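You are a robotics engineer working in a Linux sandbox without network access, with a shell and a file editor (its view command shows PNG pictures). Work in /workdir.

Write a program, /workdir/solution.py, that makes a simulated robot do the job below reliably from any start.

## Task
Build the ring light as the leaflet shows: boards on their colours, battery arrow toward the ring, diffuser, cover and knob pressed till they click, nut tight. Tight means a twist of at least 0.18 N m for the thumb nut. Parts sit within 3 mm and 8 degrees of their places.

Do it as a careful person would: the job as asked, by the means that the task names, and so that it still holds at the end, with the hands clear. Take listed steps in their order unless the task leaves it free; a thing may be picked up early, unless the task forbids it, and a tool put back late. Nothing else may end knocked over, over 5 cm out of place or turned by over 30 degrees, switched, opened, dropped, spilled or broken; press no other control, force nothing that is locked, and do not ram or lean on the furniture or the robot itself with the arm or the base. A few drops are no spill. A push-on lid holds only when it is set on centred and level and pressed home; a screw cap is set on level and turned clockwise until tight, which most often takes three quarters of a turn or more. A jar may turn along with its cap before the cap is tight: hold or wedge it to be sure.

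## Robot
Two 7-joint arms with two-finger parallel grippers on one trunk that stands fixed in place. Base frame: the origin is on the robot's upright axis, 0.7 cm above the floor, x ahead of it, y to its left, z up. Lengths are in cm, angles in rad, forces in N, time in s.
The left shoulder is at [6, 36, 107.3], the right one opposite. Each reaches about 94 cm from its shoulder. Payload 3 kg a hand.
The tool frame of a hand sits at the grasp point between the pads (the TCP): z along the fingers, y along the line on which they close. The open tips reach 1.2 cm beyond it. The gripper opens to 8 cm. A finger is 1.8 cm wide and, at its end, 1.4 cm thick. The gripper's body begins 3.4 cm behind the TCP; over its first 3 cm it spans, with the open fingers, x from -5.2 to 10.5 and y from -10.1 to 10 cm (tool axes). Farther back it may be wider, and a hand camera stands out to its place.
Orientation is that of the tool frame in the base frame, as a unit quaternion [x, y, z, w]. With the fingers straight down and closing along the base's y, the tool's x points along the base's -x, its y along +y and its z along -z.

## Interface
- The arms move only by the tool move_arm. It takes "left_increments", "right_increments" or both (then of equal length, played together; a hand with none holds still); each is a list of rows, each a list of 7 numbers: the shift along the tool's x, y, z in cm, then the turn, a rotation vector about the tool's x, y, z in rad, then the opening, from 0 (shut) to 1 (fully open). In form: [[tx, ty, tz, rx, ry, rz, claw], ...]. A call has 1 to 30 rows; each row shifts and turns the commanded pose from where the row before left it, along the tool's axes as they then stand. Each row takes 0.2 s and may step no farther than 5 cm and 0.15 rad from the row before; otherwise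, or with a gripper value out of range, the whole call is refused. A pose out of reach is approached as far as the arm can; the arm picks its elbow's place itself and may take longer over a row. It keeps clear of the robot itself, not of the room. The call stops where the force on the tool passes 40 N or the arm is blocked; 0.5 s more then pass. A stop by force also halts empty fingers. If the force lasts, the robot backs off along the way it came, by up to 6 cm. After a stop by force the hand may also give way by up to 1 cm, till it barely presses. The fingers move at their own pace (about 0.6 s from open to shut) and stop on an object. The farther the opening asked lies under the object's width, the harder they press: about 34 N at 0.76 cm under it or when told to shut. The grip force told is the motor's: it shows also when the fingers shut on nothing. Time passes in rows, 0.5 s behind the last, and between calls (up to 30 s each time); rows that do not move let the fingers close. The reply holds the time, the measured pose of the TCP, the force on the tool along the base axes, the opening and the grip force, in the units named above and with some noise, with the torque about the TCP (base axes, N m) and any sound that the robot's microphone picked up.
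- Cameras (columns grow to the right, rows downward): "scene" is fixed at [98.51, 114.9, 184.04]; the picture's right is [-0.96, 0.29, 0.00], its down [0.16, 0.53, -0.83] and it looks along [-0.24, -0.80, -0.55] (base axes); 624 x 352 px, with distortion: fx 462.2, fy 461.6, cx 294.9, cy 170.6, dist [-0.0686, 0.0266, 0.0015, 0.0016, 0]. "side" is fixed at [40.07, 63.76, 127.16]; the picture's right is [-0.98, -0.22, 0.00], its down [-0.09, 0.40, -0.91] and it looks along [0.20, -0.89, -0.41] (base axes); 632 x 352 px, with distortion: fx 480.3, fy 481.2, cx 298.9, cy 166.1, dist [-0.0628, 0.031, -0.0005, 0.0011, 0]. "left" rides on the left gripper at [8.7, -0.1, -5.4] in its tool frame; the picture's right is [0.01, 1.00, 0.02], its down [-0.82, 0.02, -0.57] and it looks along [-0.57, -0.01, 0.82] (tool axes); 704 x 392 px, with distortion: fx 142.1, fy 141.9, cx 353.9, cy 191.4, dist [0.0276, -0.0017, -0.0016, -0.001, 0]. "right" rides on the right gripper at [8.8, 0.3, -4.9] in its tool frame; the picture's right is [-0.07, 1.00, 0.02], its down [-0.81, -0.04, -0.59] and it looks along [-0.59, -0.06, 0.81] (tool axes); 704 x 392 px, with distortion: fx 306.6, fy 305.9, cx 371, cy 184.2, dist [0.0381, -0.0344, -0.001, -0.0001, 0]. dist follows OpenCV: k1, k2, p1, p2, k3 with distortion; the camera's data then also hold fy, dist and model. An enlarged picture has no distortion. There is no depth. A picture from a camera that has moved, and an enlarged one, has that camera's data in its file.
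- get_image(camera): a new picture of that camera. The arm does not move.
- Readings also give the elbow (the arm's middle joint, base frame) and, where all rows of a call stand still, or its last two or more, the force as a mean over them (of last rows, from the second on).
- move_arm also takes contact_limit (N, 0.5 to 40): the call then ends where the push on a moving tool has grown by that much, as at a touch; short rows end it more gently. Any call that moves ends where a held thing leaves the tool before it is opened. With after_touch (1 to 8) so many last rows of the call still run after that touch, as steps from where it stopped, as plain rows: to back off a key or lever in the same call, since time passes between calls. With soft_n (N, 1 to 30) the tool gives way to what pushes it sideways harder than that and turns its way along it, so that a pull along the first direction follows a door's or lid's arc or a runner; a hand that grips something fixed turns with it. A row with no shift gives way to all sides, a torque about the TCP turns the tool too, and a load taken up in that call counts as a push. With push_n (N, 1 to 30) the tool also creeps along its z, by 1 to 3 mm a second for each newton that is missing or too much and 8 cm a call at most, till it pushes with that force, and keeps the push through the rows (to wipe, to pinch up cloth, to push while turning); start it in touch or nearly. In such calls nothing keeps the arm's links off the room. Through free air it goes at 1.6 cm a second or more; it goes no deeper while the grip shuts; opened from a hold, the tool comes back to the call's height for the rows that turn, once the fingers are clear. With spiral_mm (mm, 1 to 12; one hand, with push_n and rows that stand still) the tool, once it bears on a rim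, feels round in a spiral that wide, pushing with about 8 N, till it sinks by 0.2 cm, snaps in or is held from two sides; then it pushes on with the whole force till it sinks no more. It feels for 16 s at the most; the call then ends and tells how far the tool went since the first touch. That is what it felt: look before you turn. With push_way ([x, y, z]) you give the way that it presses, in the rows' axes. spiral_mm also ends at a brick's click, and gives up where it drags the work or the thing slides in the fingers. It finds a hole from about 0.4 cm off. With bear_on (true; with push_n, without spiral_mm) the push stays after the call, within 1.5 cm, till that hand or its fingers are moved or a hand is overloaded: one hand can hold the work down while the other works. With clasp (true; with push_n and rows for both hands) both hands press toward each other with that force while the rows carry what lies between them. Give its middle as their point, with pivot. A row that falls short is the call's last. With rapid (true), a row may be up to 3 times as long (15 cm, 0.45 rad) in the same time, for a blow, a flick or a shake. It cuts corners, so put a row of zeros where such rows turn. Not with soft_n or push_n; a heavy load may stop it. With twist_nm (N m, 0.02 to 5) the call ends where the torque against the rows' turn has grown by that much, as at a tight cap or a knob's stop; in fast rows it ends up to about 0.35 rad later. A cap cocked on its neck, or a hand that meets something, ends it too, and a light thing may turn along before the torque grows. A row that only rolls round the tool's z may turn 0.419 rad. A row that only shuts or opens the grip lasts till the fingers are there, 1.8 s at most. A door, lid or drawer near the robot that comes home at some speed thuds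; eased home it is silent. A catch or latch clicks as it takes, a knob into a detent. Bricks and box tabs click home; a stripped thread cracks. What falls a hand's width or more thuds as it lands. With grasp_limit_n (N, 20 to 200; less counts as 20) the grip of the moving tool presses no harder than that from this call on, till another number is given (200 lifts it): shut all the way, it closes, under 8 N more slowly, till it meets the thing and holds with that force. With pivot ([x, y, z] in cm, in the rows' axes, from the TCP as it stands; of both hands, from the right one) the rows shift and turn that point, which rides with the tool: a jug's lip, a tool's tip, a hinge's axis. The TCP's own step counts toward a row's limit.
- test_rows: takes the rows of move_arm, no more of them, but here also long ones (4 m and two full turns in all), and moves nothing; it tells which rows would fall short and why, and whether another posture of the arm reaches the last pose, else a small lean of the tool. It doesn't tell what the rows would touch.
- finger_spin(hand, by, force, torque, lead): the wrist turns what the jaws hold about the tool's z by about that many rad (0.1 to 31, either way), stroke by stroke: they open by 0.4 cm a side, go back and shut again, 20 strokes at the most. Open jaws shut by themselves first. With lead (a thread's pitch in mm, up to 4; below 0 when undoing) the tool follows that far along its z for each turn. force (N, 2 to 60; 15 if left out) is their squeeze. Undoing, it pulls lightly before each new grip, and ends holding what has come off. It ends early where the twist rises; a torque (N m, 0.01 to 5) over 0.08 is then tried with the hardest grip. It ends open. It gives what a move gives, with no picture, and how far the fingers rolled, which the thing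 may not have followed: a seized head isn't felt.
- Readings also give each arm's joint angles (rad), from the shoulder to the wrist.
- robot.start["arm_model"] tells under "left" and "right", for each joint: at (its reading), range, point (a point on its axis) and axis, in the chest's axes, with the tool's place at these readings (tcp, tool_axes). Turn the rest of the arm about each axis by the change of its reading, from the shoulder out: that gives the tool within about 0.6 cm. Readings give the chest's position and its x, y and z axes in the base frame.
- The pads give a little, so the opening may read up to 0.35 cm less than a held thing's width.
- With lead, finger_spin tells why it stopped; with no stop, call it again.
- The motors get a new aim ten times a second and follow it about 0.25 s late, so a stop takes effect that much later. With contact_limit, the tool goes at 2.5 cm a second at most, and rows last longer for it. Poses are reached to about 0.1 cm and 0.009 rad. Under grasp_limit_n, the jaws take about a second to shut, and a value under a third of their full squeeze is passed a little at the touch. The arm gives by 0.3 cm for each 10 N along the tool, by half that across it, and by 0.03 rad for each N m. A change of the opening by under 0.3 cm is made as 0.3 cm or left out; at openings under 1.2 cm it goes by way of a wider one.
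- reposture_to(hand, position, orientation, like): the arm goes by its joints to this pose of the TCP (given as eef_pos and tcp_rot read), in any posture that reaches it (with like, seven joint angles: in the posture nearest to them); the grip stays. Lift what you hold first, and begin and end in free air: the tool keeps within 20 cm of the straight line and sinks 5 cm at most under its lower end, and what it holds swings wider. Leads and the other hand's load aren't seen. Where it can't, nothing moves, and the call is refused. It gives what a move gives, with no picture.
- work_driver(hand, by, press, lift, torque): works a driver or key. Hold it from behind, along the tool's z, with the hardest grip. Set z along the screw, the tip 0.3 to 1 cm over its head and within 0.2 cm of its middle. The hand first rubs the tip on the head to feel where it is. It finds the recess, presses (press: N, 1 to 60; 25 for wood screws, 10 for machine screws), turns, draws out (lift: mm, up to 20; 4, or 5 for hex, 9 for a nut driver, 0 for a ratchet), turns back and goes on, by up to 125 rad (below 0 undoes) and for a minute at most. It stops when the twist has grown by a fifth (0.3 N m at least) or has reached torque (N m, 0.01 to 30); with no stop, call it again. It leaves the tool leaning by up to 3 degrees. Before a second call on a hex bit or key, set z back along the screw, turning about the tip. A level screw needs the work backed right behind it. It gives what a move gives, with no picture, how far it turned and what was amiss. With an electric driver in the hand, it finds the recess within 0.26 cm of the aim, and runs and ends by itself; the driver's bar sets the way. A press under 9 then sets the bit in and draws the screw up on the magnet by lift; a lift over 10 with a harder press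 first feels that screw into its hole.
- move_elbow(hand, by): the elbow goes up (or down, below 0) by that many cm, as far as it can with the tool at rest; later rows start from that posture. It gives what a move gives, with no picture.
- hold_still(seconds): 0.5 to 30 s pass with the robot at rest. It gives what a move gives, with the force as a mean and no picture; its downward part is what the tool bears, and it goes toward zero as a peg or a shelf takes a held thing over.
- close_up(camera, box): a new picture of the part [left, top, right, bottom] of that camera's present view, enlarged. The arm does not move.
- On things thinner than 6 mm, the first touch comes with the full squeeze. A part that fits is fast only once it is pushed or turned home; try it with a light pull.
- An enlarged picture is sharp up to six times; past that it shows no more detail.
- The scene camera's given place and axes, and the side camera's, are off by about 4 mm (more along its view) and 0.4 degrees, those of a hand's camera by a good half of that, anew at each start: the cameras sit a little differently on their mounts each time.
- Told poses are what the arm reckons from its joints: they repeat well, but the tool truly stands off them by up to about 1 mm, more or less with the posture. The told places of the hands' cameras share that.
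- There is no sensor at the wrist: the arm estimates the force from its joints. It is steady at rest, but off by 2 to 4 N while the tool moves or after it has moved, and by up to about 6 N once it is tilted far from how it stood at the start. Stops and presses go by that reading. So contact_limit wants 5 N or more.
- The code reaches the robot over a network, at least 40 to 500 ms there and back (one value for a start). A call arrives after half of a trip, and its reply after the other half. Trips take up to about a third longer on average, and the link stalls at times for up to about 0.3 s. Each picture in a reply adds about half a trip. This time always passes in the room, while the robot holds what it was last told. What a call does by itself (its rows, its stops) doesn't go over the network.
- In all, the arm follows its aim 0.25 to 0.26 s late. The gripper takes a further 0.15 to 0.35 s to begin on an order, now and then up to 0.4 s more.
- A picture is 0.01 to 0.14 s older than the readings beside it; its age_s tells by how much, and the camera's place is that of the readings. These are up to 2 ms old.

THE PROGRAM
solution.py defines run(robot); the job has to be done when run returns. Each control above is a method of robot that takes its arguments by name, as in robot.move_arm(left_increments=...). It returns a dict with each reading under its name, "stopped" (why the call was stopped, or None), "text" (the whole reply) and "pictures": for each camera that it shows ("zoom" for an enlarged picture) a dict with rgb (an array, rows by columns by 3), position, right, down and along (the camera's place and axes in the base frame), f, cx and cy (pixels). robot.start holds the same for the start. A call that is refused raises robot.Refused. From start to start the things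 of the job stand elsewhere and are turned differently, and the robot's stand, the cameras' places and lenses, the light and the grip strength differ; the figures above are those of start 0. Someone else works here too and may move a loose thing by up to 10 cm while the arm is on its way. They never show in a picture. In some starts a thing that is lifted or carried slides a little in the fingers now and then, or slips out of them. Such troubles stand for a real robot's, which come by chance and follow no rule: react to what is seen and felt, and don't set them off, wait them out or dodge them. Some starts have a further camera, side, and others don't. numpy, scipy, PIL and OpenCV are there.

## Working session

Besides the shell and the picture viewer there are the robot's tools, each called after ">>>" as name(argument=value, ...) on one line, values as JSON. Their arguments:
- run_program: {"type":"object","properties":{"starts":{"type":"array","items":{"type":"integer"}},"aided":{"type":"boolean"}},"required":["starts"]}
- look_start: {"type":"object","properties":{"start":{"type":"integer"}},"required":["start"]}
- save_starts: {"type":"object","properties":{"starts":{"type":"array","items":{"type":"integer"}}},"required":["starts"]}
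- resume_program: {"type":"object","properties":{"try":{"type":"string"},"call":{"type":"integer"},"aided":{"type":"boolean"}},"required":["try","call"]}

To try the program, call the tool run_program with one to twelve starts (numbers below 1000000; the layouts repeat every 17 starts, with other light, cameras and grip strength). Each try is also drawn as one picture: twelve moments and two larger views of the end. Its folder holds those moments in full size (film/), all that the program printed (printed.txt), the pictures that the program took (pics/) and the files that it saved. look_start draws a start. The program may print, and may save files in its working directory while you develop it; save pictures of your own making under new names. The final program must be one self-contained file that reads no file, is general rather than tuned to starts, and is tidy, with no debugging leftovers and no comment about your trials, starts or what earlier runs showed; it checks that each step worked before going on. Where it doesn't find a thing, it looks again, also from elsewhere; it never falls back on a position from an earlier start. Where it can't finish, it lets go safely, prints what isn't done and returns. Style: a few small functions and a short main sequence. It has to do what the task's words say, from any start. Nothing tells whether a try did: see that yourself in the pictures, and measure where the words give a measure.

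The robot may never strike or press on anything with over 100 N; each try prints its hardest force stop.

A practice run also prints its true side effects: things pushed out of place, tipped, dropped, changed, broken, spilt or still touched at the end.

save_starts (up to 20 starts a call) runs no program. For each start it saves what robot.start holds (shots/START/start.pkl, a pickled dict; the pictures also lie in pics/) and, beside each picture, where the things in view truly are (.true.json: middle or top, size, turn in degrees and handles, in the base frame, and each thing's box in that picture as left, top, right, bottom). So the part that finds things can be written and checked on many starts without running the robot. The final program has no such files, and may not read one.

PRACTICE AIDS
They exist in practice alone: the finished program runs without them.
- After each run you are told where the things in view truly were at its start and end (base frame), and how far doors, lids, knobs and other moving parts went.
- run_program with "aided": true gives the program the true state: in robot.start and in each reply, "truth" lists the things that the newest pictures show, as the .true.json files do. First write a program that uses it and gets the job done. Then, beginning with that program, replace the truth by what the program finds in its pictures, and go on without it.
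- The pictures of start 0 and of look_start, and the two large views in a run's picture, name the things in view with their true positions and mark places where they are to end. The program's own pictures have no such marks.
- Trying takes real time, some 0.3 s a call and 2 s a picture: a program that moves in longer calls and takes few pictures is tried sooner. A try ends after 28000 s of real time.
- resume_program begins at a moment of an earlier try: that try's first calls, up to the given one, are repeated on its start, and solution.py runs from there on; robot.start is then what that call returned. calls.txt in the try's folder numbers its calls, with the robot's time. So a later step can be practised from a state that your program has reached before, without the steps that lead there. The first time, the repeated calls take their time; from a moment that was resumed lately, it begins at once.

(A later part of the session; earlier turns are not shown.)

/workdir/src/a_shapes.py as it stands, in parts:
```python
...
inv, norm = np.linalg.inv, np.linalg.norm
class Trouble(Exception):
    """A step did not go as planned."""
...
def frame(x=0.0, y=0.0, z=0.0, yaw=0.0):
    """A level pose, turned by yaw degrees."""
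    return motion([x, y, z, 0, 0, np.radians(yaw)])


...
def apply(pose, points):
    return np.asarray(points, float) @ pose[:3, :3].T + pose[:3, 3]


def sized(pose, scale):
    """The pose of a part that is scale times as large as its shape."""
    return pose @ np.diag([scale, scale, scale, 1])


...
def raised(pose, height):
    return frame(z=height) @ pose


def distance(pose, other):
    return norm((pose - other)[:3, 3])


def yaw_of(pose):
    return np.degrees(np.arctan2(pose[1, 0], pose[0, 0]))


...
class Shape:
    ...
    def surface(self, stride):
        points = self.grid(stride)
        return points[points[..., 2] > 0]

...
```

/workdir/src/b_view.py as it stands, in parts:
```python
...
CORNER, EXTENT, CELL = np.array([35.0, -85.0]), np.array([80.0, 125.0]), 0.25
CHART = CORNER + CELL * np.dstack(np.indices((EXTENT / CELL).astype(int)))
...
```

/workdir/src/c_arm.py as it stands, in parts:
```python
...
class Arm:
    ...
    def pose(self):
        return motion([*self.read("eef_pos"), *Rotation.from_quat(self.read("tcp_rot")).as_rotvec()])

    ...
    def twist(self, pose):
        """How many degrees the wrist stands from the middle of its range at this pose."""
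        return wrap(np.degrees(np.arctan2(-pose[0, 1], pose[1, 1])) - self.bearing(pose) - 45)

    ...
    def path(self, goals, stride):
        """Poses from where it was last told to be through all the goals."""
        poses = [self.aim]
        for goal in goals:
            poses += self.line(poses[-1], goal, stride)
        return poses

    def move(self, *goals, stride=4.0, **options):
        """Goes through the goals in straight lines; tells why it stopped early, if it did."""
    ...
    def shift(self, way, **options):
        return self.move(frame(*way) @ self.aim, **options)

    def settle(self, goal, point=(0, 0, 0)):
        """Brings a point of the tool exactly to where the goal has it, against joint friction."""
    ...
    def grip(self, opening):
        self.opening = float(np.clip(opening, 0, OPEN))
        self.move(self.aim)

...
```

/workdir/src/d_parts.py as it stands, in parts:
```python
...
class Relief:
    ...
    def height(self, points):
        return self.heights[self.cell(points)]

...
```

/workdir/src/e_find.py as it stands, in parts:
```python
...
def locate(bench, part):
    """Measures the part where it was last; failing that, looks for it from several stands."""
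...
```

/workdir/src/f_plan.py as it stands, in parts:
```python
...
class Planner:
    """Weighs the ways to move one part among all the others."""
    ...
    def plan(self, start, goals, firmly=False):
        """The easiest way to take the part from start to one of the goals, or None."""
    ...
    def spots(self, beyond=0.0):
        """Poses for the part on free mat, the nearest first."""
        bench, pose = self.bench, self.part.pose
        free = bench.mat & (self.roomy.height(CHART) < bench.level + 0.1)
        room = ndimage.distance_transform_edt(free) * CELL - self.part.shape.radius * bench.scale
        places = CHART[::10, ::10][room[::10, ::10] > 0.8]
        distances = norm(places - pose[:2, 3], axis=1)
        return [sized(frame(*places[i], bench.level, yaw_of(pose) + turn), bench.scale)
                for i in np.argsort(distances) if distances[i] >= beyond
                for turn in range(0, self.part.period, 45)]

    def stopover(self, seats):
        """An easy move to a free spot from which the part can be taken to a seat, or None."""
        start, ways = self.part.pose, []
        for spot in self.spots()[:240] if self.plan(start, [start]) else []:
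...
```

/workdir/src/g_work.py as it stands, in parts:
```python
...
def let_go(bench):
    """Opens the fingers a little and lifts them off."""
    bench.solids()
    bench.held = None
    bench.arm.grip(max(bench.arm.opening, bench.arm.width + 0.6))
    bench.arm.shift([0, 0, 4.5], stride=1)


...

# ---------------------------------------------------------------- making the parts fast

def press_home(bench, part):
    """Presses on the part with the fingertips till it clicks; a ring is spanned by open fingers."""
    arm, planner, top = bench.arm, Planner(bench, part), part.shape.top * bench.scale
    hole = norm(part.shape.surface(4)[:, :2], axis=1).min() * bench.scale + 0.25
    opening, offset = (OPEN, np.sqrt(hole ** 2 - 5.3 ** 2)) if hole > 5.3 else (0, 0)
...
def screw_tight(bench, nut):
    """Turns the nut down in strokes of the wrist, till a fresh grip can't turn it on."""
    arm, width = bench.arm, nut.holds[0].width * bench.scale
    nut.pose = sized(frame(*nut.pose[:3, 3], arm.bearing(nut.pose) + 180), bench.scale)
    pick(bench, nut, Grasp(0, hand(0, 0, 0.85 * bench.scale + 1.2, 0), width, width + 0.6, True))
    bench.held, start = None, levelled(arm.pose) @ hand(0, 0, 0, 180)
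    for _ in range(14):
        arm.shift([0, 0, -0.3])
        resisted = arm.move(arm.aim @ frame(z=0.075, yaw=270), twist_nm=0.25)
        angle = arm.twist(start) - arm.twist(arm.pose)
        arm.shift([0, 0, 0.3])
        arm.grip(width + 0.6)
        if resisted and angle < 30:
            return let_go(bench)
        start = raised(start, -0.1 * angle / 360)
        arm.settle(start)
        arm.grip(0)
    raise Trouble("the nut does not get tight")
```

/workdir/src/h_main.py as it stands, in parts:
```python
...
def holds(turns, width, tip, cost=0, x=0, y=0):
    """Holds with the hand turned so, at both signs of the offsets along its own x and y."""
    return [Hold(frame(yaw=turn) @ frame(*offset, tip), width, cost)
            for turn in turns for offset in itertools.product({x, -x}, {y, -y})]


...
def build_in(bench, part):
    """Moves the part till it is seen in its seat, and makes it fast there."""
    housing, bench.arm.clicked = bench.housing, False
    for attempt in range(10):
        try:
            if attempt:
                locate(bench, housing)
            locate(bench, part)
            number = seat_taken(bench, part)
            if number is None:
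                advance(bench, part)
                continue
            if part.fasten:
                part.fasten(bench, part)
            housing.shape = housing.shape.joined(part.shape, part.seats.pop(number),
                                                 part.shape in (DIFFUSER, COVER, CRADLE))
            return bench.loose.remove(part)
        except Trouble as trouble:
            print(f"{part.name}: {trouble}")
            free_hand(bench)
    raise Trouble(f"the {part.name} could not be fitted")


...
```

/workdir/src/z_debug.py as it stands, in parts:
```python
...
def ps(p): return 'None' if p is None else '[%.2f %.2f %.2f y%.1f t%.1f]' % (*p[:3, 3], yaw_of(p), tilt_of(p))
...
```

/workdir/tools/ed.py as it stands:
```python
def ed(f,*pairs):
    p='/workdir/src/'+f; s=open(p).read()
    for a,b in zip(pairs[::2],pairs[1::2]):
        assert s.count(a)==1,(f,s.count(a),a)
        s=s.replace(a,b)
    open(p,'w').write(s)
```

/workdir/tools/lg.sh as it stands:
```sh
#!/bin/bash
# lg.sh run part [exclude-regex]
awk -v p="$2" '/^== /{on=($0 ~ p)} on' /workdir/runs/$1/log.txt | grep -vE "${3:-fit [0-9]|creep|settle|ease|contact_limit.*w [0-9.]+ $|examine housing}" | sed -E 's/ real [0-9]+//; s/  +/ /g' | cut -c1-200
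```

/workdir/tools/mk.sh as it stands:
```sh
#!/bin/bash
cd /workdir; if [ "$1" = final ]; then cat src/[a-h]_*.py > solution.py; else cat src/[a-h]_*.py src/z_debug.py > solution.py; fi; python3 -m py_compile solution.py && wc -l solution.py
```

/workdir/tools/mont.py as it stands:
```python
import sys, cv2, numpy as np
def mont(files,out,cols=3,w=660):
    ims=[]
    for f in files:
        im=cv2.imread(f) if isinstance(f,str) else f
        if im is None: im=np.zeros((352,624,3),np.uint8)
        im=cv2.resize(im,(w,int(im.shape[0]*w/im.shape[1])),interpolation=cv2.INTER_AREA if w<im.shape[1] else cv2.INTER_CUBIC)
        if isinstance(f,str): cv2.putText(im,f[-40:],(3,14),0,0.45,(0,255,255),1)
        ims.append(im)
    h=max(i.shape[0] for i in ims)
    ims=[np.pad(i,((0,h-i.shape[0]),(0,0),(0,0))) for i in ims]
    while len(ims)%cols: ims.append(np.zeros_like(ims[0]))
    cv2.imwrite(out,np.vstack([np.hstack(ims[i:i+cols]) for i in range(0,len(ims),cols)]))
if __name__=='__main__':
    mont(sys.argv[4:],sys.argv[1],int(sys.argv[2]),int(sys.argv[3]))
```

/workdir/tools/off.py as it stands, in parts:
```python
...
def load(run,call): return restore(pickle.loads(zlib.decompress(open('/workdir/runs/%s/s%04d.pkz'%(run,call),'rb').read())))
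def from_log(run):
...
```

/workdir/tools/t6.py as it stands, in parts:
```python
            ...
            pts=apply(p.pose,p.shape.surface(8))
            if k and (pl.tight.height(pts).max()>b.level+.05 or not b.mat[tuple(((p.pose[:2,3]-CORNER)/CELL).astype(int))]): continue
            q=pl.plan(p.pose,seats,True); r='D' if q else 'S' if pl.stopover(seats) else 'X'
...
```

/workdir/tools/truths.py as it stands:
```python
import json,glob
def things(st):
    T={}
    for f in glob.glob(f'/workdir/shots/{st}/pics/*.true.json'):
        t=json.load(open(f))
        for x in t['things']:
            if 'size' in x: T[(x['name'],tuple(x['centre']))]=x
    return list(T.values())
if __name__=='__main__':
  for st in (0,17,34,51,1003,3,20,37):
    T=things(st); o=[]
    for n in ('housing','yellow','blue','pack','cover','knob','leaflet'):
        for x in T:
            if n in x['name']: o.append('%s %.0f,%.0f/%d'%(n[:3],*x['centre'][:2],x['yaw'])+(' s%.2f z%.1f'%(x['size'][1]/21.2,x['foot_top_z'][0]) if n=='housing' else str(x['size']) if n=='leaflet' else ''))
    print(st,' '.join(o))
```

```bash
cd /workdir && python3 - <<'EOF'
import sys; sys.path.insert(0,'/workdir/tools')
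from truths import things
for s in (1,15):
  for t in things(s): print(s,t['name'],t['centre'],t['size'],t['yaw'])
EOF
```

```text
1 ring light housing [73.9, -18.3, 76.6] [34.9, 21.9, 3.4] -81.0
1 yellow light board [88.2, -46.5, 75.8] [14.0, 4.9, 1.8] 59.0
1 blue light board [64.3, -50.4, 75.8] [14.0, 4.9, 1.8] 98.0
1 yellow light board [80.9, -49.1, 75.8] [14.0, 4.9, 1.8] 85.0
1 blue light board [72.6, -50.1, 75.8] [14.0, 4.9, 1.8] 96.0
1 battery pack [64.4, -36.4, 76.0] [6.2, 3.7, 2.2] 4.0
1 phone cradle [59.7, -1.2, 77.0] [2.9, 9.5, 4.1] -42.0
1 battery cover [85.3, -29.6, 76.2] [7.4, 5.0, 2.6] 77.0
1 diffuser ring [70.6, 15.7, 76.0] [21.9, 21.9, 2.3] 95.0
1 thumb nut [59.1, -23.2, 75.7] [2.7, 2.7, 1.6] -12.0
1 dimmer knob [89.7, -34.5, 75.7] [2.3, 2.3, 1.7] -24.0
15 ring light housing [74.7, -25.8, 78.0] [35.2, 22.1, 3.4] -78.0
15 yellow light board [63.3, -52.5, 77.2] [14.1, 4.9, 1.8] 83.0
15 blue light board [88.7, -54.0, 77.2] [14.1, 4.9, 1.8] 132.0
15 yellow light board [69.8, -53.7, 77.2] [14.1, 4.9, 1.8] -95.0
15 blue light board [80.2, -53.0, 77.2] [14.1, 4.9, 1.8] -75.0
15 battery pack [62.9, -35.7, 77.4] [6.3, 3.8, 2.2] 45.0
15 phone cradle [61.3, -3.1, 78.4] [2.9, 9.6, 4.2] 172.0
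15 battery cover [87.1, -33.9, 77.6] [7.5, 5.0, 2.6] 91.0
15 diffuser ring [77.1, 7.2, 77.4] [22.1, 22.1, 2.3] -137.0
15 thumb nut [61.0, -29.9, 77.1] [2.7, 2.7, 1.6] 162.0
15 dimmer knob [85.8, -43.5, 77.1] [2.3, 2.3, 1.7] -138.0
```

```bash
cd /workdir && python3 - <<'EOF'
import json,glob
for s in range(17):
  N={}
  for f in glob.glob('/workdir/shots/%d/pics/*.true.json'%s):
    for t in json.load(open(f))['things']:
        if 'leaflet' in t['name'] or 'backdrop' in t['name']: N[t['name']]={k:v for k,v in t.items() if k not in('box','name')}
  print(s,str(N)[:330])
EOF
grep -h "easel\| cal " runs/01[89]*/log.txt | cut -c1-80; grep -A12 "== yellow" runs/018_start1/log.txt | grep -v " fit " | cut -c1-150 | head; tools/lg.sh 018_start1 yellow | grep -E "pick|set_"
```

```text
0 {'green backdrop board': {'centre': [78.3, -27.6, 74.2], 'size': [79.1, 52.6, 0.8], 'yaw': -95.0, 'tilt': 0, 'foot_top_z': [73.8, 74.7]}}
1 {}
2 {}
3 {}
4 {}
5 {}
6 {}
7 {'green backdrop board': {'centre': [82.9, -18.6, 75.8], 'size': [82.0, 51.0, 0.8], 'yaw': -92.0, 'tilt': 0, 'foot_top_z': [75.4, 76.2]}, 'ring light leaflet': {'centre': [98.8, -19.1, 88.9], 'size': [40.3, 18.5, 25.5], 'yaw': -92.0, 'tilt': 0, 'foot_top_z': [76.2, 101.7]}}
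8 {}
9 {}
10 {}
11 {'green backdrop board': {'centre': [82.4, -20.5, 75.0], 'size': [80.7, 50.3, 0.8], 'yaw': -91.0, 'tilt': 0, 'foot_top_z': [74.6, 75.4]}}
12 {}
13 {}
14 {}
15 {}
16 {'green backdrop board': {'centre': [82.2, -19.1, 74.1], 'size': [83.7, 53.7, 0.9], 'yaw': -88.0, 'tilt': 0, 'foot_top_z': [73.6, 74.5]}}
  easel [90.79 -13.77 74.69 y5.1 t0.0] counter 31.8 tint [-0.02 -0.19  4.97]
  cal [72.85 -11.85 74.87 y-81.3 t0.0] s 1.0331 mount [-0.1889, -0.2175, -0.1739
  easel [87.68 -23.49 74.82 y-4.4 t0.0] counter 21.8 tint [ 0.   -0.19  5.04]
  cal [73.53 -17.72 74.62 y-99.8 t0.0] s 1.0647 mount [-0.0178, -0.2574, -0.1044
  easel [88.91 -25.23 75.30 y-2.1 t0.0] counter 20.2 tint [ 0.07 -0.11  5.12]
  cal [71.62 -20.26 74.63 y-85.3 t0.0] s 0.9564 mount [-0.3067, -0.1299, 0.2749,
  easel [85.11 -24.49 75.65 y-4.0 t0.0] counter 22.0 tint [-0.12 -0.18  5.11]
  cal [70.44 -21.84 74.95 y-91.4 t0.0] s 0.9218 mount [-0.0106, -0.1897, 0.1997,
  easel [85.81 -28.48 74.54 y-5.4 t0.0] counter 18.0 tint [-0.08 -0.21  5.14]
  cal [70.87 -22.74 74.64 y-95.3 t0.0] s 1.0558 mount [-0.0045, -0.3433, -0.0123
  easel [87.00 -24.97 74.68 y-3.2 t0.0] counter 17.5 tint [-0.08 -0.1   4.93]
  cal [71.68 -21.37 74.41 y-93.0 t0.0] s 1.0770 mount [0.1783, -0.377, -0.0623, 
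  easel [90.46 -14.01 75.82 y2.3 t0.0] counter 31.2 tint [-0.09 -0.27  5.13]
  cal [77.29 -9.41 76.23 y-97.3 t0.0] s 0.9704 mount [0.0584, -0.1271, -0.2514, 
  easel [89.07 -12.51 76.23 y3.3 t0.0] counter 26.8 tint [-0.01 -0.22  5.02]
  cal [72.99 -14.89 76.11 y-73.3 t0.0] s 0.9328 mount [-0.1748, -0.0425, 0.0877,
== yellow board call 21 t=57 real 115
  examine yellow board [79.88 -48.89 75.05 y174.8 t0.0] -> True [79.89 -48.95 74.91 y174.6 t0.0] call 26 t=88 real 136
  seat_taken None [-7.19 -36.53 -0.96 y165.9 t0.0]
  pick yellow board pitch -0 w 1.86 open 3.06 h 1.77 twist -40 stretch 66.9 call 26 t=88 real 136
    settle 6 [-0.03  0.48 -0.94]
    move [] ['contact_limit'] 1 F [ 1.4 -0.5 -0.2] tcp [ 79.89 -49.01  76.7 ] tw -40 Mz 0.05 w 3.10 
--
== yellow board call 73 t=144 real 212
  examine yellow board [87.28 -45.88 75.07 y148.9 t0.0] -> True [87.36 -45.97 74.86 y148.6 t0.0] call 78 t=154 real 221
  seat_taken None [0.38 -34.78 -1.01 y139.8 t0.0]
 pick yellow board pitch -0 w 1.86 open 3.06 h 1.77 twist -40 stretch 66.9 call 26 t=88
 picked w 1.76 F 40
 set_in twist -57 stretch 54.3 call 39 t=102
 pick yellow board pitch 22 w 1.86 open 3.06 h 2.02 twist 110 stretch 68.0 call 78 t=154
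 picked w 1.76 F 40
 set_down [82.50 -47.50 74.87 y103.6 t0.0] call 87 t=169
 pick yellow board pitch -10 w 1.86 open 3.06 h 1.91 twist 67 stretch 70.6 call 110 t=202
 picked w 1.76 F 40
 set_in twist -55 stretch 68.1 call 120 t=215
```

```bash
cd /workdir && cat > tools/t7.py <<'EOF'
from off import *
b=from_log('018_start1')
for p in b.loose[:2]:
    seats=[b.housing.pose@s for s in p.seats]; pl=Planner(b,p); t0=time.time()
    print(ps(p.pose), pl.plan(p.pose,seats,True) is not None, pl.plan(p.pose,[p.pose]) is not None)
    S=pl.spots(); print(len(S),[ps(s) for s in S[:240:24]])
    q=pl.stopover(seats); print(q and (q.cost,ps(q.goal)),time.time()-t0)
    print(sum(pl.plan(p.pose,[s]) is not None for s in S[:80]),sum(pl.plan(s,seats,True) is not None for s in S[:80]))
EOF
python3 tools/t7.py
```

```text
[79.88 -48.89 74.87 y174.8 t0.0] True True
24 ['[92.50 17.50 74.87 y174.8 t0.0]']
None 0.509199857711792
0 0
[87.28 -45.88 74.87 y148.9 t0.0] True True
24 ['[92.50 17.50 74.87 y148.9 t0.0]']
None 0.19962525367736816
0 0
```

```bash
cd /workdir && PYTHONPATH=tools python3 - <<'EOF'
from ed import ed
ed('f_plan.py','''        free = bench.mat & (self.roomy.height(CHART) < bench.level + 0.1)
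        room = ndimage.distance_transform_edt(free) * CELL - self.part.shape.radius * bench.scale
        places = CHART[::10, ::10][room[::10, ::10] > 0.8]
        distances = norm(places - pose[:2, 3], axis=1)
        return [sized(frame(*places[i], bench.level, yaw_of(pose) + turn), bench.scale)
                for i in np.argsort(distances) if distances[i] >= beyond
                for turn in range(0, self.part.period, 45)]
''','''        free = bench.mat & (self.roomy.height(CHART) < bench.level + 0.1)
        free, spots = ndimage.distance_transform_edt(free) * CELL > 0.9, []
        places = CHART[::10, ::10][free[::10, ::10]]
        for turn in range(0, self.part.period, 45):
            lying = sized(frame(z=bench.level, yaw=yaw_of(pose) + turn), bench.scale)
            feet = places[:, None] + apply(lying, self.part.shape.surface(20))[:, :2]
            room = ndimage.map_coordinates(free, ((feet - CORNER) / CELL).T, order=0).all(0)
            spots += [frame(*place) @ lying for place in places[room]]
        return sorted((spot for spot in spots if distance(spot, pose) >= beyond),
                      key=lambda spot: distance(spot, pose))
''')
ed('g_work.py','''    """Turns the nut down in strokes of the wrist, till a fresh grip can't turn it on."""
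    arm, width = bench.arm, nut.holds[0].width * bench.scale
''','''    """Turns the nut down in strokes of the wrist, till it resists four fresh grips in a row."""
    arm, width, refusals = bench.arm, nut.holds[0].width * bench.scale, 0
''','''    for _ in range(14):
        arm.shift([0, 0, -0.3])
        resisted = arm.move(arm.aim @ frame(z=0.075, yaw=270), twist_nm=0.25)
        angle = arm.twist(start) - arm.twist(arm.pose)
        arm.shift([0, 0, 0.3])
        arm.grip(width + 0.6)
        if resisted and angle < 30:
            return let_go(bench)
        start = raised(start, -0.1 * angle / 360)
        arm.settle(start)
        arm.grip(0)
    raise Trouble("the nut does not get tight")
''','''    bottom = (bench.housing.pose @ nut.seats[0])[2, 3]
    while True:
        arm.shift([0, 0, -0.3])
        resisted = arm.move(arm.aim @ frame(z=0.75 * THREAD, yaw=270), twist_nm=0.26)
        angle = arm.twist(start) - arm.twist(arm.pose)
        refusals = refusals + 1 if resisted and angle < 30 else 0
        arm.shift([0, 0, 0.3])
        arm.grip(width + 0.6)
        start, nut.pose = (raised(pose, -THREAD * angle / 360) for pose in (start, nut.pose))
        if refusals == 4 or nut.pose[2, 3] < bottom - 0.4:
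            break
        arm.settle(start)
        arm.grip(0)
    arm.shift([0, 0, 4.5], stride=1)
    locate(bench, nut)
    if refusals < 4 or nut.pose[2, 3] > bottom + 0.25:
        raise Trouble("the nut is not tight yet")
''','''# ---------------------------------------------------------------- making the parts fast

''','''# ---------------------------------------------------------------- making the parts fast

THREAD = 0.1


''')
ed('h_main.py','''                part.fasten(bench, part)
''','''                part.fasten(bench, part)
''','''            return bench.loose.remove(part)
''','''            return bench.loose.remove(part)
''','''            if attempt:
                locate(bench, housing)
''','''            locate(bench, housing)
''')
EOF
python3 tools/t7.py; sed -i 's/not b.mat\[tuple(((p.pose\[:2,3\]-CORNER)\/CELL).astype(int))\]/p.pose[1,3]<-84 or not b.mat[tuple(((p.pose[:2,3]-CORNER)\/CELL).astype(int).clip(0,[319,499]))]/' tools/t6.py; timeout 500 python3 tools/t6.py 0 018_start1 019_start6 019_start8 2>&1 | cut -c1-150
```

```text
[79.88 -48.89 74.87 y174.8 t0.0] True True
194 ['[80.00 -45.00 74.87 y174.8 t0.0]', '[97.50 -42.50 74.87 y174.8 t0.0]', '[102.50 -45.00 74.87 y-50.2 t0.0]', '[105.00 -42.50 74.87 y-5.2 t0.0]', '[85.00 12.50 74.87 y129.8 t0.0]', '[92.50 15.00 74.87 y129.8 t0.0]', '[92.50 17.50 74.87 y-140.2 t0.0]', '[87.50 20.00 74.87 y129.8 t0.0]', '[95.00 22.50 74.87 y84.8 t0.0]']
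(np.float64(5.7985114829994195), '[80.00 -42.50 74.87 y-95.2 t0.0]') 0.3766963481903076
17 19
[87.28 -45.88 74.87 y148.9 t0.0] True True
253 ['[87.50 -45.00 74.87 y148.9 t0.0]', '[92.50 -45.00 74.87 y-76.1 t0.0]', '[95.00 -45.00 74.87 y-31.1 t0.0]', '[97.50 -45.00 74.87 y58.9 t0.0]', '[100.00 -42.50 74.87 y148.9 t0.0]', '[102.50 -42.50 74.87 y103.9 t0.0]', '[85.00 5.00 74.87 y-31.1 t0.0]', '[87.50 15.00 74.87 y13.9 t0.0]', '[87.50 17.50 74.87 y-166.1 t0.0]', '[95.00 17.50 74.87 y13.9 t0.0]']
(np.float64(8.537480994783337), '[77.50 -40.00 74.87 y-76.1 t0.0]') 1.166822910308838
11 19
018_start1 yellow board [93.22 -42.06 74.87 y148.9 t0.0] r 87.4 easel [ -0.1  -28.39] 
018_start1 knob [97.16 -36.31 74.87 y0.0 t0.0] r 91.1 easel [  4.34 -23.01] 
018_start1 DSDDDDDDDD
019_start6 yellow board [95.85 -42.98 76.23 y-144.5 t0.0] r 90.1 easel [  4.23 -29.16] 
019_start6 yellow board [92.44 -49.11 76.23 y-144.5 t0.0] r 87.4 easel [  0.57 -35.15] 
019_start6 yellow board [94.26 -46.96 76.23 y-144.5 t0.0] r 89.0 easel [  2.48 -33.08] 
019_start6 diffuser [77.46 19.92 76.23 y5.0 t0.0] r 90.7 easel [-11.63  34.43] 
019_start6 DSDDDDDDDD
019_start8 blue board [96.92 -46.03 76.11 y-159.0 t0.0] r 91.5 easel [  5.9  -33.92] 
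019_start8 blue board [90.68 -47.33 76.11 y-159.0 t0.0] r 85.4 easel [ -0.4  -34.85] 
019_start8 blue board [96.54 -46.46 76.11 y-159.0 t0.0] r 91.1 easel [  5.51 -34.33] 
019_start8 blue board [91.01 -47.42 76.11 y-159.0 t0.0] r 85.8 easel [ -0.08 -34.97] 
019_start8 DDDDDDDDDD
{'yellow board': [34, 10, 4], 'blue board': [44, 0, 4], 'diffuser': [23, 0, 1], 'battery': [24, 0, 0], 'cover': [17, 7, 0], 'cradle': [20, 4, 0], 'nut
```

```bash
cd /workdir && tools/mk.sh && python3 -m pyflakes solution.py 2>&1 | head
```

```text
1336 solution.py
python3.13: No module named pyflakes
```

>>> run_program(starts=[15,12,7,10], aided=true)

```text
start 15: the program ran to its end; ended at 825 s after 563 calls; force stops 0; side effects: none; picture: runs/020_start15/film.png
truly, at the start (base frame, cm): ring light housing middle [74.7, -25.8, 78.0], turned -78.0 degrees; yellow light board middle [63.3, -52.5, 77.2], turned 83.0 degrees; blue light board middle [88.7, -54.0, 77.2], turned 132.0 degrees; yellow light board middle [69.8, -53.7, 77.2], turned -95.0 degrees; blue light board middle [80.2, -53.0, 77.2], turned -75.0 degrees; battery pack middle [62.9, -35.7, 77.4], turned 45.0 degrees; phone cradle middle [61.3, -3.1, 78.4], turned 172.0 degrees; battery cover middle [87.1, -33.9, 77.6], turned 91.0 degrees; diffuser ring middle [77.1, 7.2, 77.4], turned -137.0 degrees; thumb nut middle [61.0, -29.9, 77.1], turned 162.0 degrees; dimmer knob middle [85.8, -43.5, 77.1], turned -138.0 degrees
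truly, at the end (base frame, cm): ring light housing middle [74.7, -25.8, 78.0], turned -78.0 degrees; yellow light board middle [65.6, -20.9, 78.2], turned 102.0 degrees; blue light board middle [71.2, -40.1, 77.2], turned 102.0 degrees; yellow light board middle [81.1, -17.7, 78.2], turned -78.0 degrees; blue light board middle [71.7, -11.6, 78.2], turned 12.0 degrees; battery pack middle [62.9, -35.7, 77.4], turned 45.0 degrees; phone cradle middle [61.3, -3.1, 78.4], turned 172.0 degrees; battery cover middle [87.1, -33.9, 77.6], turned 91.0 degrees; diffuser ring middle [77.1, 7.2, 77.4], turned -137.0 degrees; thumb nut middle [61.0, -29.9, 77.1], turned 162.0 degrees; dimmer knob middle [85.9, -43.5, 77.1], turned -138.0 degrees; pair of orange shorts middle [71.2, 43.8, 95.3], its own corners (two of the hem, then the upper outer ends) [[67.0, 44.8, 92.1], [67.6, 32.9, 92.1], [78.4, 32.0, 92.4], [80.8, 46.2, 92.2]], the middle of its top edge [73.5, 36.2, 92.1], 18% lying open
blue board: the blue board has slipped
blue board: the blue board has slipped
blue board: the blue board has slipped
blue board: the blue board has slipped
blue board: the blue board has slipped
blue board: the blue board has slipped
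blue board: the blue board has slipped
blue board: the blue board has slipped
blue board: the blue board has slipped
Stopped: the blue board could not be fitted. Not done: blue board, diffuser, battery, cover, cradle, nut, knob

start 12: the program ran to its end; ended at 3059 s after 1564 calls; force stops 0; side effects: none; picture: runs/020_start12/film.png
truly, at the start (base frame, cm): ring light housing middle [76.9, -21.7, 77.4], turned -81.0 degrees; yellow light board middle [70.6, -53.4, 76.7], turned -125.0 degrees; blue light board middle [61.3, -55.0, 76.7], turned 78.0 degrees; yellow light board middle [77.8, -56.1, 76.7], turned -131.0 degrees; blue light board middle [87.8, -53.5, 76.7], turned -92.0 degrees; battery pack middle [62.8, -39.1, 76.8], turned 56.0 degrees; phone cradle middle [61.7, -6.5, 77.7], turned 91.0 degrees; battery cover middle [86.6, -34.4, 77.0], turned 91.0 degrees; diffuser ring middle [75.7, 8.8, 76.9], turned -54.0 degrees; thumb nut middle [59.8, -27.5, 76.6], turned -13.0 degrees; dimmer knob middle [85.7, -44.5, 76.6], turned 131.0 degrees
truly, at the end (base frame, cm): ring light housing middle [81.2, -14.2, 77.4], turned 14.0 degrees; yellow light board middle [73.9, -8.9, 77.6], turned 14.0 degrees; blue light board middle [82.3, -14.0, 77.6], turned -75.0 degrees; yellow light board middle [77.3, -22.5, 77.6], turned -165.0 degrees; blue light board middle [68.7, -17.4, 77.6], turned 104.0 degrees; battery pack middle [89.3, -12.1, 77.8], turned 15.0 degrees; phone cradle middle [75.6, -15.7, 79.0], turned -166.0 degrees; battery cover middle [89.3, -12.2, 78.0], turned -166.0 degrees; diffuser ring middle [75.6, -15.7, 77.8], turned 41.0 degrees; thumb nut middle [75.6, -15.7, 78.6], turned 12.0 degrees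; dimmer knob middle [85.8, -44.4, 76.6], turned 131.0 degrees; pair of orange shorts middle [71.4, 43.4, 94.9], its own corners (two of the hem, then the upper outer ends) [[67.2, 44.4, 91.7], [67.7, 32.5, 91.7], [78.6, 31.5, 92.0], [81.1, 45.6, 91.8]], the middle of its top edge [73.7, 35.7, 91.7], 18% lying open
yellow board: the yellow board has slipped
blue board: the blue board has slipped
blue board: the blue board has slipped
blue board: the blue board has slipped
blue board: the blue board has slipped
diffuser: the diffuser has slipped
cover: the cover is not to be seen
cover: the cover is not to be seen
cover: the cover is not to be seen
cover: the cover is not to be seen
cover: the cover is not to be seen
knob: the knob can't be gripped where it lies
knob: the knob can't be gripped where it lies
knob: the knob can't be gripped where it lies
knob: the knob can't be gripped where it lies
knob: the knob can't be gripped where it lies
knob: the knob can't be gripped where it lies
knob: the knob can't be gripped where it lies
knob: the knob can't be gripped where it lies
knob: the knob can't be gripped where it lies
knob: the knob can't be gripped where it lies
Stopped: the knob could not be fitted. Not done: knob

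start 7: the program ran to its end; ended at 762 s after 533 calls; force stops 0; side effects: none; picture: runs/020_start7/film.png
truly, at the start (base frame, cm): ring light housing middle [75.3, -18.4, 77.9], turned -84.0 degrees; yellow light board middle [69.0, -47.8, 77.1], turned 76.0 degrees; blue light board middle [59.2, -49.2, 77.1], turned -99.0 degrees; yellow light board middle [83.9, -51.3, 77.1], turned 117.0 degrees; blue light board middle [76.2, -52.6, 77.1], turned -95.0 degrees; battery pack middle [64.8, -33.8, 77.3], turned -88.0 degrees; phone cradle middle [62.9, 0.0, 78.3], turned -42.0 degrees; battery cover middle [85.3, -31.8, 77.5], turned 88.0 degrees; diffuser ring middle [76.2, 12.2, 77.4], turned -132.0 degrees; thumb nut middle [62.8, -25.9, 77.0], turned 167.0 degrees; dimmer knob middle [82.4, -39.7, 77.1], turned 146.0 degrees; green backdrop board middle [82.9, -18.6, 75.8], turned -92.0 degrees; ring light leaflet middle [98.8, -19.1, 88.9], turned -92.0 degrees; pair of orange shorts middle [70.1, 45.5, 95.2], its own corners (two of the hem, then the upper outer ends) [[65.9, 46.5, 92.0], [66.3, 34.6, 92.0], [77.2, 33.6, 92.3], [79.7, 47.7, 92.1]], the middle of its top edge [72.3, 37.8, 92.0], 18% lying open
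truly, at the end (base frame, cm): ring light housing middle [75.3, -18.4, 77.9], turned -84.0 degrees; yellow light board middle [66.7, -12.6, 78.2], turned 96.0 degrees; blue light board middle [71.2, -37.2, 77.1], turned 96.0 degrees; yellow light board middle [82.5, -10.9, 78.2], turned -83.0 degrees; blue light board middle [76.2, -52.6, 77.1], turned -95.0 degrees; battery pack middle [64.8, -33.8, 77.3], turned -88.0 degrees; phone cradle middle [62.9, 0.0, 78.3], turned -42.0 degrees; battery cover middle [85.3, -31.8, 77.5], turned 88.0 degrees; diffuser ring middle [76.2, 12.2, 77.4], turned -132.0 degrees; thumb nut middle [62.8, -25.9, 77.0], turned 167.0 degrees; dimmer knob middle [82.4, -39.5, 77.1], turned 146.0 degrees; pair of orange shorts middle [70.1, 45.5, 95.2], its own corners (two of the hem, then the upper outer ends) [[65.9, 46.5, 92.0], [66.3, 34.6, 92.0], [77.2, 33.6, 92.3], [79.7, 47.7, 92.1]], the middle of its top edge [72.3, 37.8, 92.0], 18% lying open
blue board: the blue board has slipped
blue board: the blue board has slipped
blue board: the blue board has slipped
blue board: the blue board has slipped
blue board: the blue board is no longer where it was
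blue board: the blue board has slipped
blue board: the blue board has slipped
blue board: the blue board has slipped
blue board: the blue board has slipped
blue board: the blue board has slipped
Stopped: the blue board could not be fitted. Not done: blue board, blue board, diffuser, battery, cover, cradle, nut, knob

start 10: the program ran to its end; ended at 548 s after 349 calls; force stops 0; side effects: ring diffuser is still touched; picture: runs/020_start10/film.png
truly, at the start (base frame, cm): ring light housing middle [74.6, -14.7, 77.9], turned -76.0 degrees; yellow light board middle [62.6, -44.3, 77.1], turned 86.0 degrees; blue light board middle [72.6, -43.6, 77.1], turned -78.0 degrees; yellow light board middle [88.2, -40.9, 77.1], turned 118.0 degrees; blue light board middle [81.6, -42.7, 77.1], turned -43.0 degrees; battery pack middle [66.8, -27.8, 77.3], turned 51.0 degrees; phone cradle middle [58.9, 0.7, 78.2], turned -160.0 degrees; battery cover middle [85.8, -23.7, 77.5], turned 86.0 degrees; diffuser ring middle [72.6, 15.2, 77.4], turned -35.0 degrees; thumb nut middle [63.1, -19.0, 77.0], turned -106.0 degrees; dimmer knob middle [86.7, -31.5, 77.1], turned 59.0 degrees; pair of orange shorts middle [62.6, 52.7, 95.3], its own corners (two of the hem, then the upper outer ends) [[58.3, 53.2, 92.1], [60.3, 41.4, 92.1], [71.1, 41.8, 92.4], [71.9, 56.1, 92.2]], the middle of its top edge [65.7, 45.3, 92.1], 18% lying open
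truly, at the end (base frame, cm): ring light housing middle [74.0, -14.9, 77.9], turned -77.0 degrees; yellow light board middle [65.6, -10.7, 78.1], turned 104.0 degrees; blue light board middle [70.9, -2.0, 78.1], turned 13.0 degrees; yellow light board middle [79.6, -7.4, 78.1], turned -77.0 degrees; blue light board middle [74.2, -16.0, 78.1], turned -167.0 degrees; battery pack middle [66.8, -27.8, 77.3], turned 51.0 degrees; phone cradle middle [58.9, 0.7, 78.2], turned -160.0 degrees; battery cover middle [85.8, -23.7, 77.5], turned 86.0 degrees; diffuser ring middle [73.5, -8.3, 81.4], turned -32.0 degrees; thumb nut middle [63.1, -19.0, 77.0], turned -106.0 degrees; dimmer knob middle [86.7, -31.5, 77.1], turned 59.0 degrees; green backdrop board middle [82.5, -9.9, 75.9], turned -82.0 degrees; ring light leaflet middle [99.0, -7.7, 89.2], turned -82.0 degrees; pair of orange shorts middle [62.6, 52.7, 95.3], its own corners (two of the hem, then the upper outer ends) [[58.3, 53.2, 92.1], [60.3, 41.4, 92.1], [71.1, 41.8, 92.4], [71.9, 56.1, 92.2]], the middle of its top edge [65.7, 45.3, 92.1], 18% lying open; square post middle [65.3, -13.4, 44.4], turned 42.0 degrees; stem sleeve middle [72.2, -1.4, 44.3], turned -82.0 degrees
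yellow board: the yellow board has slipped
diffuser: the diffuser has slipped
224, in build_in
    free_hand(bench)
    ~~~~~~~~~^^^^^^^
  File "solution.py", line 1267, in g
    try: r = f(*a, **k)
             ~^^^^^^^^^
  File "solution.py", line 1050, in free_hand
    spot = min(planner.spots(), key=lambda spot: distance(spot, arm.pose) / 10
               + planner.effort(raised(spot @ inv(bench.grip), 1), arm.width + 1.2))
ValueError: min() iterable argument is empty
```

```bash
cd /workdir; tools/lg.sh 020_start7 blue 'creep|settle|ease|examine v' | head -48
```

```text
== blue board call 171 t=268
 examine housing [74.64 -11.78 76.15 y-84.0 t0.0] -> True [74.65 -11.78 76.14 y-84.0 t0.0] call 175 t=276
 examine blue board [60.23 -49.36 76.40 y-8.6 t0.0] -> True [60.18 -49.39 76.12 y-8.6 t0.0] call 180 t=284
 seat_taken None [25.40 -17.32 -1.02 y75.4 t0.0]
 pick blue board pitch 22 w 1.91 open 3.11 h 2.03 twist 140 stretch 41.9 call 180 t=284
 fit 62 track v1 dof3 q0.96 n302 mm [ 0.9 -0.3 0. ] deg [0. 0. 0.1]
 fit 63 track v1 dof4 q0.99 n302 mm [0.5 0. 1.2] deg [0. 0. 0.]
 fit 64 track v1 dof3 q0.92 n224 mm [ 0.4 -0.3 -0. ] deg [ 0. -0. -0.]
 fit 65 track v2 dof4 q0.95 n523 mm [-0.5 0.2 -0.5] deg [ 0. 0. -0.]
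 move [] ['contact_limit'] 1 F [ 1.6 -1. -0.1] tcp [ 60.1 -49.42 78.19] tw 140 Mz 0.21 w 3.07 
 fit 66 track v1 dof3 q0.92 n205 mm [0.4 0.1 0. ] deg [0. 0. 0.]
 fit 67 track v1 dof3 q0.93 n205 mm [ 0. -0. 0.] deg [0. 0. 0.]
 picked w 1.85 F 29
 set_in twist 39 stretch 64.4 call 191 t=298
 fit 68 check_grip v1 dof0 q0.65 n202 mm [-0. -0. -0.] deg [-0. -0. 0.]
 fit 69 check_grip v1 dof4 q0.75 n200 mm [ 0. 0.1 -0.5] deg [-0. 0.1 0. ]
 fit 70 check_grip v1 dof4 q0.75 n201 mm [ 0.1 0.1 -0.5] deg [-0. 0.1 0. ]
 fit 71 check_grip v1 dof4 q0.75 n201 mm [ 0.1 0.1 -0.5] deg [-0. 0.1 0. ]
 TROUBLE in check_grip the blue board has slipped
 TROUBLE in set_in the blue board has slipped
 free_hand w 1.85 call 195 t=307
 set_down [70.00 -37.50 76.16 y-173.8 t0.0] call 195 t=307
 fit 72 check_grip v1 dof0 q0.83 n205 mm [-0. 0. -0.] deg [-0. -0. -0.]
 bear [6] [] 5 F [-1.3 1.1 6.5] tcp [ 70.34 -37.49 78.2 ] tw -37 Mz 0.04 w 1.85 
 examine housing [74.65 -11.78 76.14 y-84.0 t0.0] -> True [74.65 -11.78 76.14 y-84.0 t0.0] call 213 t=330
 examine blue board [70.05 -37.57 76.19 y-173.6 t0.2] -> True [70.27 -37.53 76.12 y-173.6 t0.2] call 217 t=338
 seat_taken None [15.25 -6.68 -1.03 y-89.7 t0.2]
 pick blue board pitch 22 w 1.91 open 3.11 h 2.03 twist -37 stretch 64.3 call 217 t=338
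 fit 75 track v1 dof3 q0.94 n302 mm [1.1 0.2 0. ] deg [ 0. 0. -0.]
 fit 76 track v1 dof4 q0.99 n302 mm [ 0.5 -0. 1.3] deg [-0. 0. -0.]
 fit 77 track v1 dof3 q0.93 n224 mm [ 0.7 -0.1 -0. ] deg [-0. 0. -0.]
 fit 78 track v2 dof4 q0.88 n525 mm [-0.7 0.1 -0.4] deg [-0. 0. 0.]
 move [] ['contact_limit'] 1 F [-1.3 1.6 -1.5] tcp [ 70.37 -37.49 78.28] tw -37 Mz 0.05 w 3.15 
 fit 79 track v1 dof3 q0.95 n208 mm [ 0.4 -0.8 0. ] deg [-0. 0. -0.]
 fit 80 track v1 dof3 q0.95 n209 mm [ 0. -0. 0.] deg [-0. 0. 0.]
 picked w 1.81 F 28
 set_in twist 38 stretch 64.4 call 226 t=347
 fit 81 check_grip v1 dof0 q0.67 n208 mm [-0. -0. -0.] deg [ 0. -0. 0.]
 fit 82 check_grip v1 dof4 q0.79 n207 mm [ 0.4 -0.5 -0.2] deg [-0. -0.2 0. ]
 fit 83 check_grip v1 dof4 q0.79 n206 mm [ 0.4 -0.5 -0.2] deg [-0. -0.2 0. ]
 fit 84 check_grip v1 dof4 q0.79 n206 mm [ 0.4 -0.5 -0.2] deg [-0. -0.2 0. ]
 TROUBLE in check_grip the blue board has slipped
 TROUBLE in set_in the blue board has slipped
 free_hand w 1.81 call 230 t=354
 set_down [70.00 -37.50 76.16 y-174.0 t0.0] call 230 t=354
 fit 85 check_grip v1 dof0 q0.90 n209 mm [ 0. -0. -0.] deg [ 0. -0. -0.]
 bear [6] [] 5 F [-1.5 1.4 5.5] tcp [ 70.42 -37.52 78.27] tw -38 Mz 0.04 w 1.81 
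 examine housing [74.65 -11.78 76.14 y-84.0 t0.0] -> True [74.66 -11.78 76.16 y-84.0 t0.0] call 249 t=377
```

```bash
cd /workdir && tools/lg.sh 020_start12 nut | sed 's/(right hand): the torque grew by the amount asked//' | head -50; tools/lg.sh 020_start12 cover 'creep|settle|ease|stock' | head -30
```

```text
== nut call 1238 t=2184
 examine nut [59.81 -27.45 75.73 y-0.0 t0.0] -> True [59.79 -27.45 75.72 y0.0 t0.0] call 1246 t=2202
 seat_taken None [9.25 -18.83 -2.35 y79.8 t0.0]
 pick nut pitch -0 w 2.41 open 3.61 h 1.76 twist 6 stretch 46.6 call 1246 t=2202
 picked w 2.26 F 38
 set_in twist -6 stretch 63.9 call 1259 t=2214
 bear [8] [] 5 F [-1.5 -1.1 7.3] rel [0.04 0.03 0.49 y0.1 t0.2] 
 examine nut [75.49 -15.97 78.35 y-5.0 t0.2] -> True [75.45 -15.83 78.28 y-5.0 t0.2] call 1290 t=2252
 seat_taken 0 [0.03 0.09 0.42 y74.7 t0.2]
 screw call 1290 t=2252
 pick nut pitch -0 w 2.41 open 3.01 h 1.99 twist 135 stretch 63.8 call 1290 t=2252
 picked w 2.33 F 37
 move [] ['twist_nm'] 2 F [-4.3 2.4 4.5] tcp [ 75.48 -15.72 80.25] tw -135 Mz -0.05 w 2.33 
 move [] ['twist_nm'] 2 F [-1.9 1. 2.3] tcp [ 75.5 -15.76 80.19] tw -135 Mz -0.04 w 2.33 
 move [] ['twist_nm'] 2 F [-2.8 -0.8 6.3] tcp [ 75.56 -15.77 80.21] tw -135 Mz -0.19 w 2.29 
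 move [] ['twist_nm'] 2 F [-1.9 0.6 4.5] tcp [ 75.57 -15.81 80.12] tw -135 Mz -0.08 w 2.29 
 move [] ['twist_nm'] 2 F [-3.6 0. 5.9] tcp [ 75.55 -15.74 80.07] tw -135 Mz -0.10 w 2.29 
 move [] ['twist_nm'] 2 F [-4.5 0.7 7.1] tcp [ 75.58 -15.75 79.93] tw -135 Mz 0.01 w 2.33 
 move [] ['twist_nm'] 1 F [0.4 2.1 0.2] tcp [ 75.59 -15.79 79.97] tw -97 Mz -0.06 w 2.29 stopped in row 30 
 move [] ['twist_nm'] 2 F [-1.2 5.5 4.1] tcp [ 75.63 -15.58 79.67] tw -135 Mz -0.04 w 2.29 
 move [] ['twist_nm'] 1 F [0.7 1.6 0.2] tcp [ 75.57 -15.9 79.67] tw 45 Mz -0.01 w 2.29 stopped in row 13 
 move [] ['twist_nm'] 1 F [ 0.2 -0.1 0.1] tcp [ 75.62 -15.82 79.67] tw 108 Mz 0.17 w 2.26 stopped in row 5 
 move [] ['twist_nm'] 1 F [-0.8 1.1 1.7] tcp [ 75.6 -15.79 79.7 ] tw 131 Mz 0.03 w 2.33 stopped in row 2 
 move [] ['twist_nm'] 1 F [0. 1. 0.2] tcp [ 75.71 -15.55 79.66] tw 90 Mz 0.09 w 2.26 stopped in row 8 
 move [] ['twist_nm'] 1 F [ 0.1 2.2 -0.2] tcp [ 75.62 -15.75 79.67] tw 120 Mz -0.11 w 2.26 stopped in row 3 
 move [] ['twist_nm'] 1 F [-0.2 -0.3 0.9] tcp [ 75.6 -15.74 79.67] tw 120 Mz -0.09 w 2.26 stopped in row 3 
 move [] ['twist_nm'] 1 F [-0.9 -0.5 -0.3] tcp [ 75.62 -15.76 79.66] tw 121 Mz -0.15 w 2.26 stopped in row 3 
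 move [] ['twist_nm'] 1 F [-0.4 0.4 0. ] tcp [ 75.58 -15.64 79.66] tw 114 Mz -0.04 w 2.26 stopped in row 4 
 examine nut [75.53 -15.80 77.71 y-163.8 t0.0] -> True [75.55 -15.67 77.80 y-163.8 t0.0] call 1442 t=2537
== cover call 592 t=862
 fit 220 examine v2 dof4 q0.95 n2278 mm [ 0.1 -0.2 -0. ] deg [-0. 0. 0.]
 examine housing [75.47 -15.93 75.83 y-79.8 t0.0] -> True [75.45 -15.95 75.82 y-79.8 t0.0] call 596 t=873
 survey 0 call 596 t=873
 fit 221 examine v2 dof4 q0.36 n744 mm [ 9. 1.6 -0.7] deg [-0. 0. -4.1]
 fit 222 examine v2 dof6 q0.40 n743 mm [12.3 -1.5 -4.5] deg [-4. 8.9 -7.2]
 fit 223 examine v2 dof6 q0.37 n664 mm [12.1 1.7 -6.6] deg [ 8.1 -18.8 1. ]
 examine cover [86.00 -35.75 75.78 y5.0 t0.0] -> False None call 610 t=901
 fit 224 examine v2 dof4 q0.38 n744 mm [ 8.7 -0.8 -1.5] deg [-0. -0. -4.3]
 fit 225 examine v2 dof6 q0.43 n743 mm [12.1 -2.1 -4.8] deg [-1.1 8.6 -5.5]
 fit 226 examine v2 dof6 q0.45 n601 mm [11.6 -2.3 -4.5] deg [ -9.2 -19.1 -1.6]
 examine cover [86.00 -33.25 75.78 y5.0 t0.0] -> False None call 614 t=911
 fit 227 examine v2 dof4 q0.09 n685 mm [3.8 5.9 1.4] deg [0. 0. 6.2]
 fit 228 examine v2 dof6 q0.18 n663 mm [11.7 2.4 0.6] deg [-15.9 -9.4 14.7]
 fit 229 examine v2 dof6 q0.24 n663 mm [ 3.2 -4.6 -8.5] deg [-12.2 -7.1 14.1]
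 examine cover [52.75 -67.00 75.78 y40.0 t0.0] -> False None call 618 t=922
 fit 230 examine v2 dof4 q0.34 n600 mm [-3.7 -0.6 0.1] deg [ 0. -0. 0.6]
 fit 231 examine v2 dof6 q0.43 n745 mm [ 8.5 11.5 -9.1] deg [-15.3 27. -3.1]
 fit 232 examine v2 dof6 q0.45 n682 mm [ 5.6 12.7 -6.5] deg [-15.5 0.4 -0. ]
 examine cover [51.50 -6.75 78.18 y90.0 t0.0] -> False None call 622 t=934
 survey -18 call 622 t=934
 fit 233 examine v2 dof4 q0.38 n744 mm [ 8.4 -1. -0.9] deg [-0. -0. -4.3]
 fit 234 examine v2 dof6 q0.34 n744 mm [14.9 -4.2 -0. ] deg [-12.2 2.4 -7.5]
 fit 235 examine v2 dof6 q0.42 n600 mm [12.6 -1.3 -7.1] deg [ -5.4 -19.4 -0.9]
 examine cover [86.00 -33.25 75.78 y5.0 t0.0] -> False None call 636 t=966
 fit 236 examine v2 dof4 q0.21 n744 mm [ 9.3 -4.2 1.3] deg [0. 0. 8.8]
 fit 237 examine v2 dof6 q0.30 n583 mm [11.7 -6.5 -2.4] deg [-21.4 22.5 13.7]
 fit 238 examine v2 dof6 q0.39 n745 mm [ 0.8 -13.7 -8.4] deg [-23.7 21.7 16.9]
 examine cover [48.25 -49.00 78.18 y60.0 t0.0] -> False None call 640 t=976
 fit 239 examine v0 dof4 q0.00 n0 mm [-0. 0. 0.] deg [ 0. 0. -0.]
```

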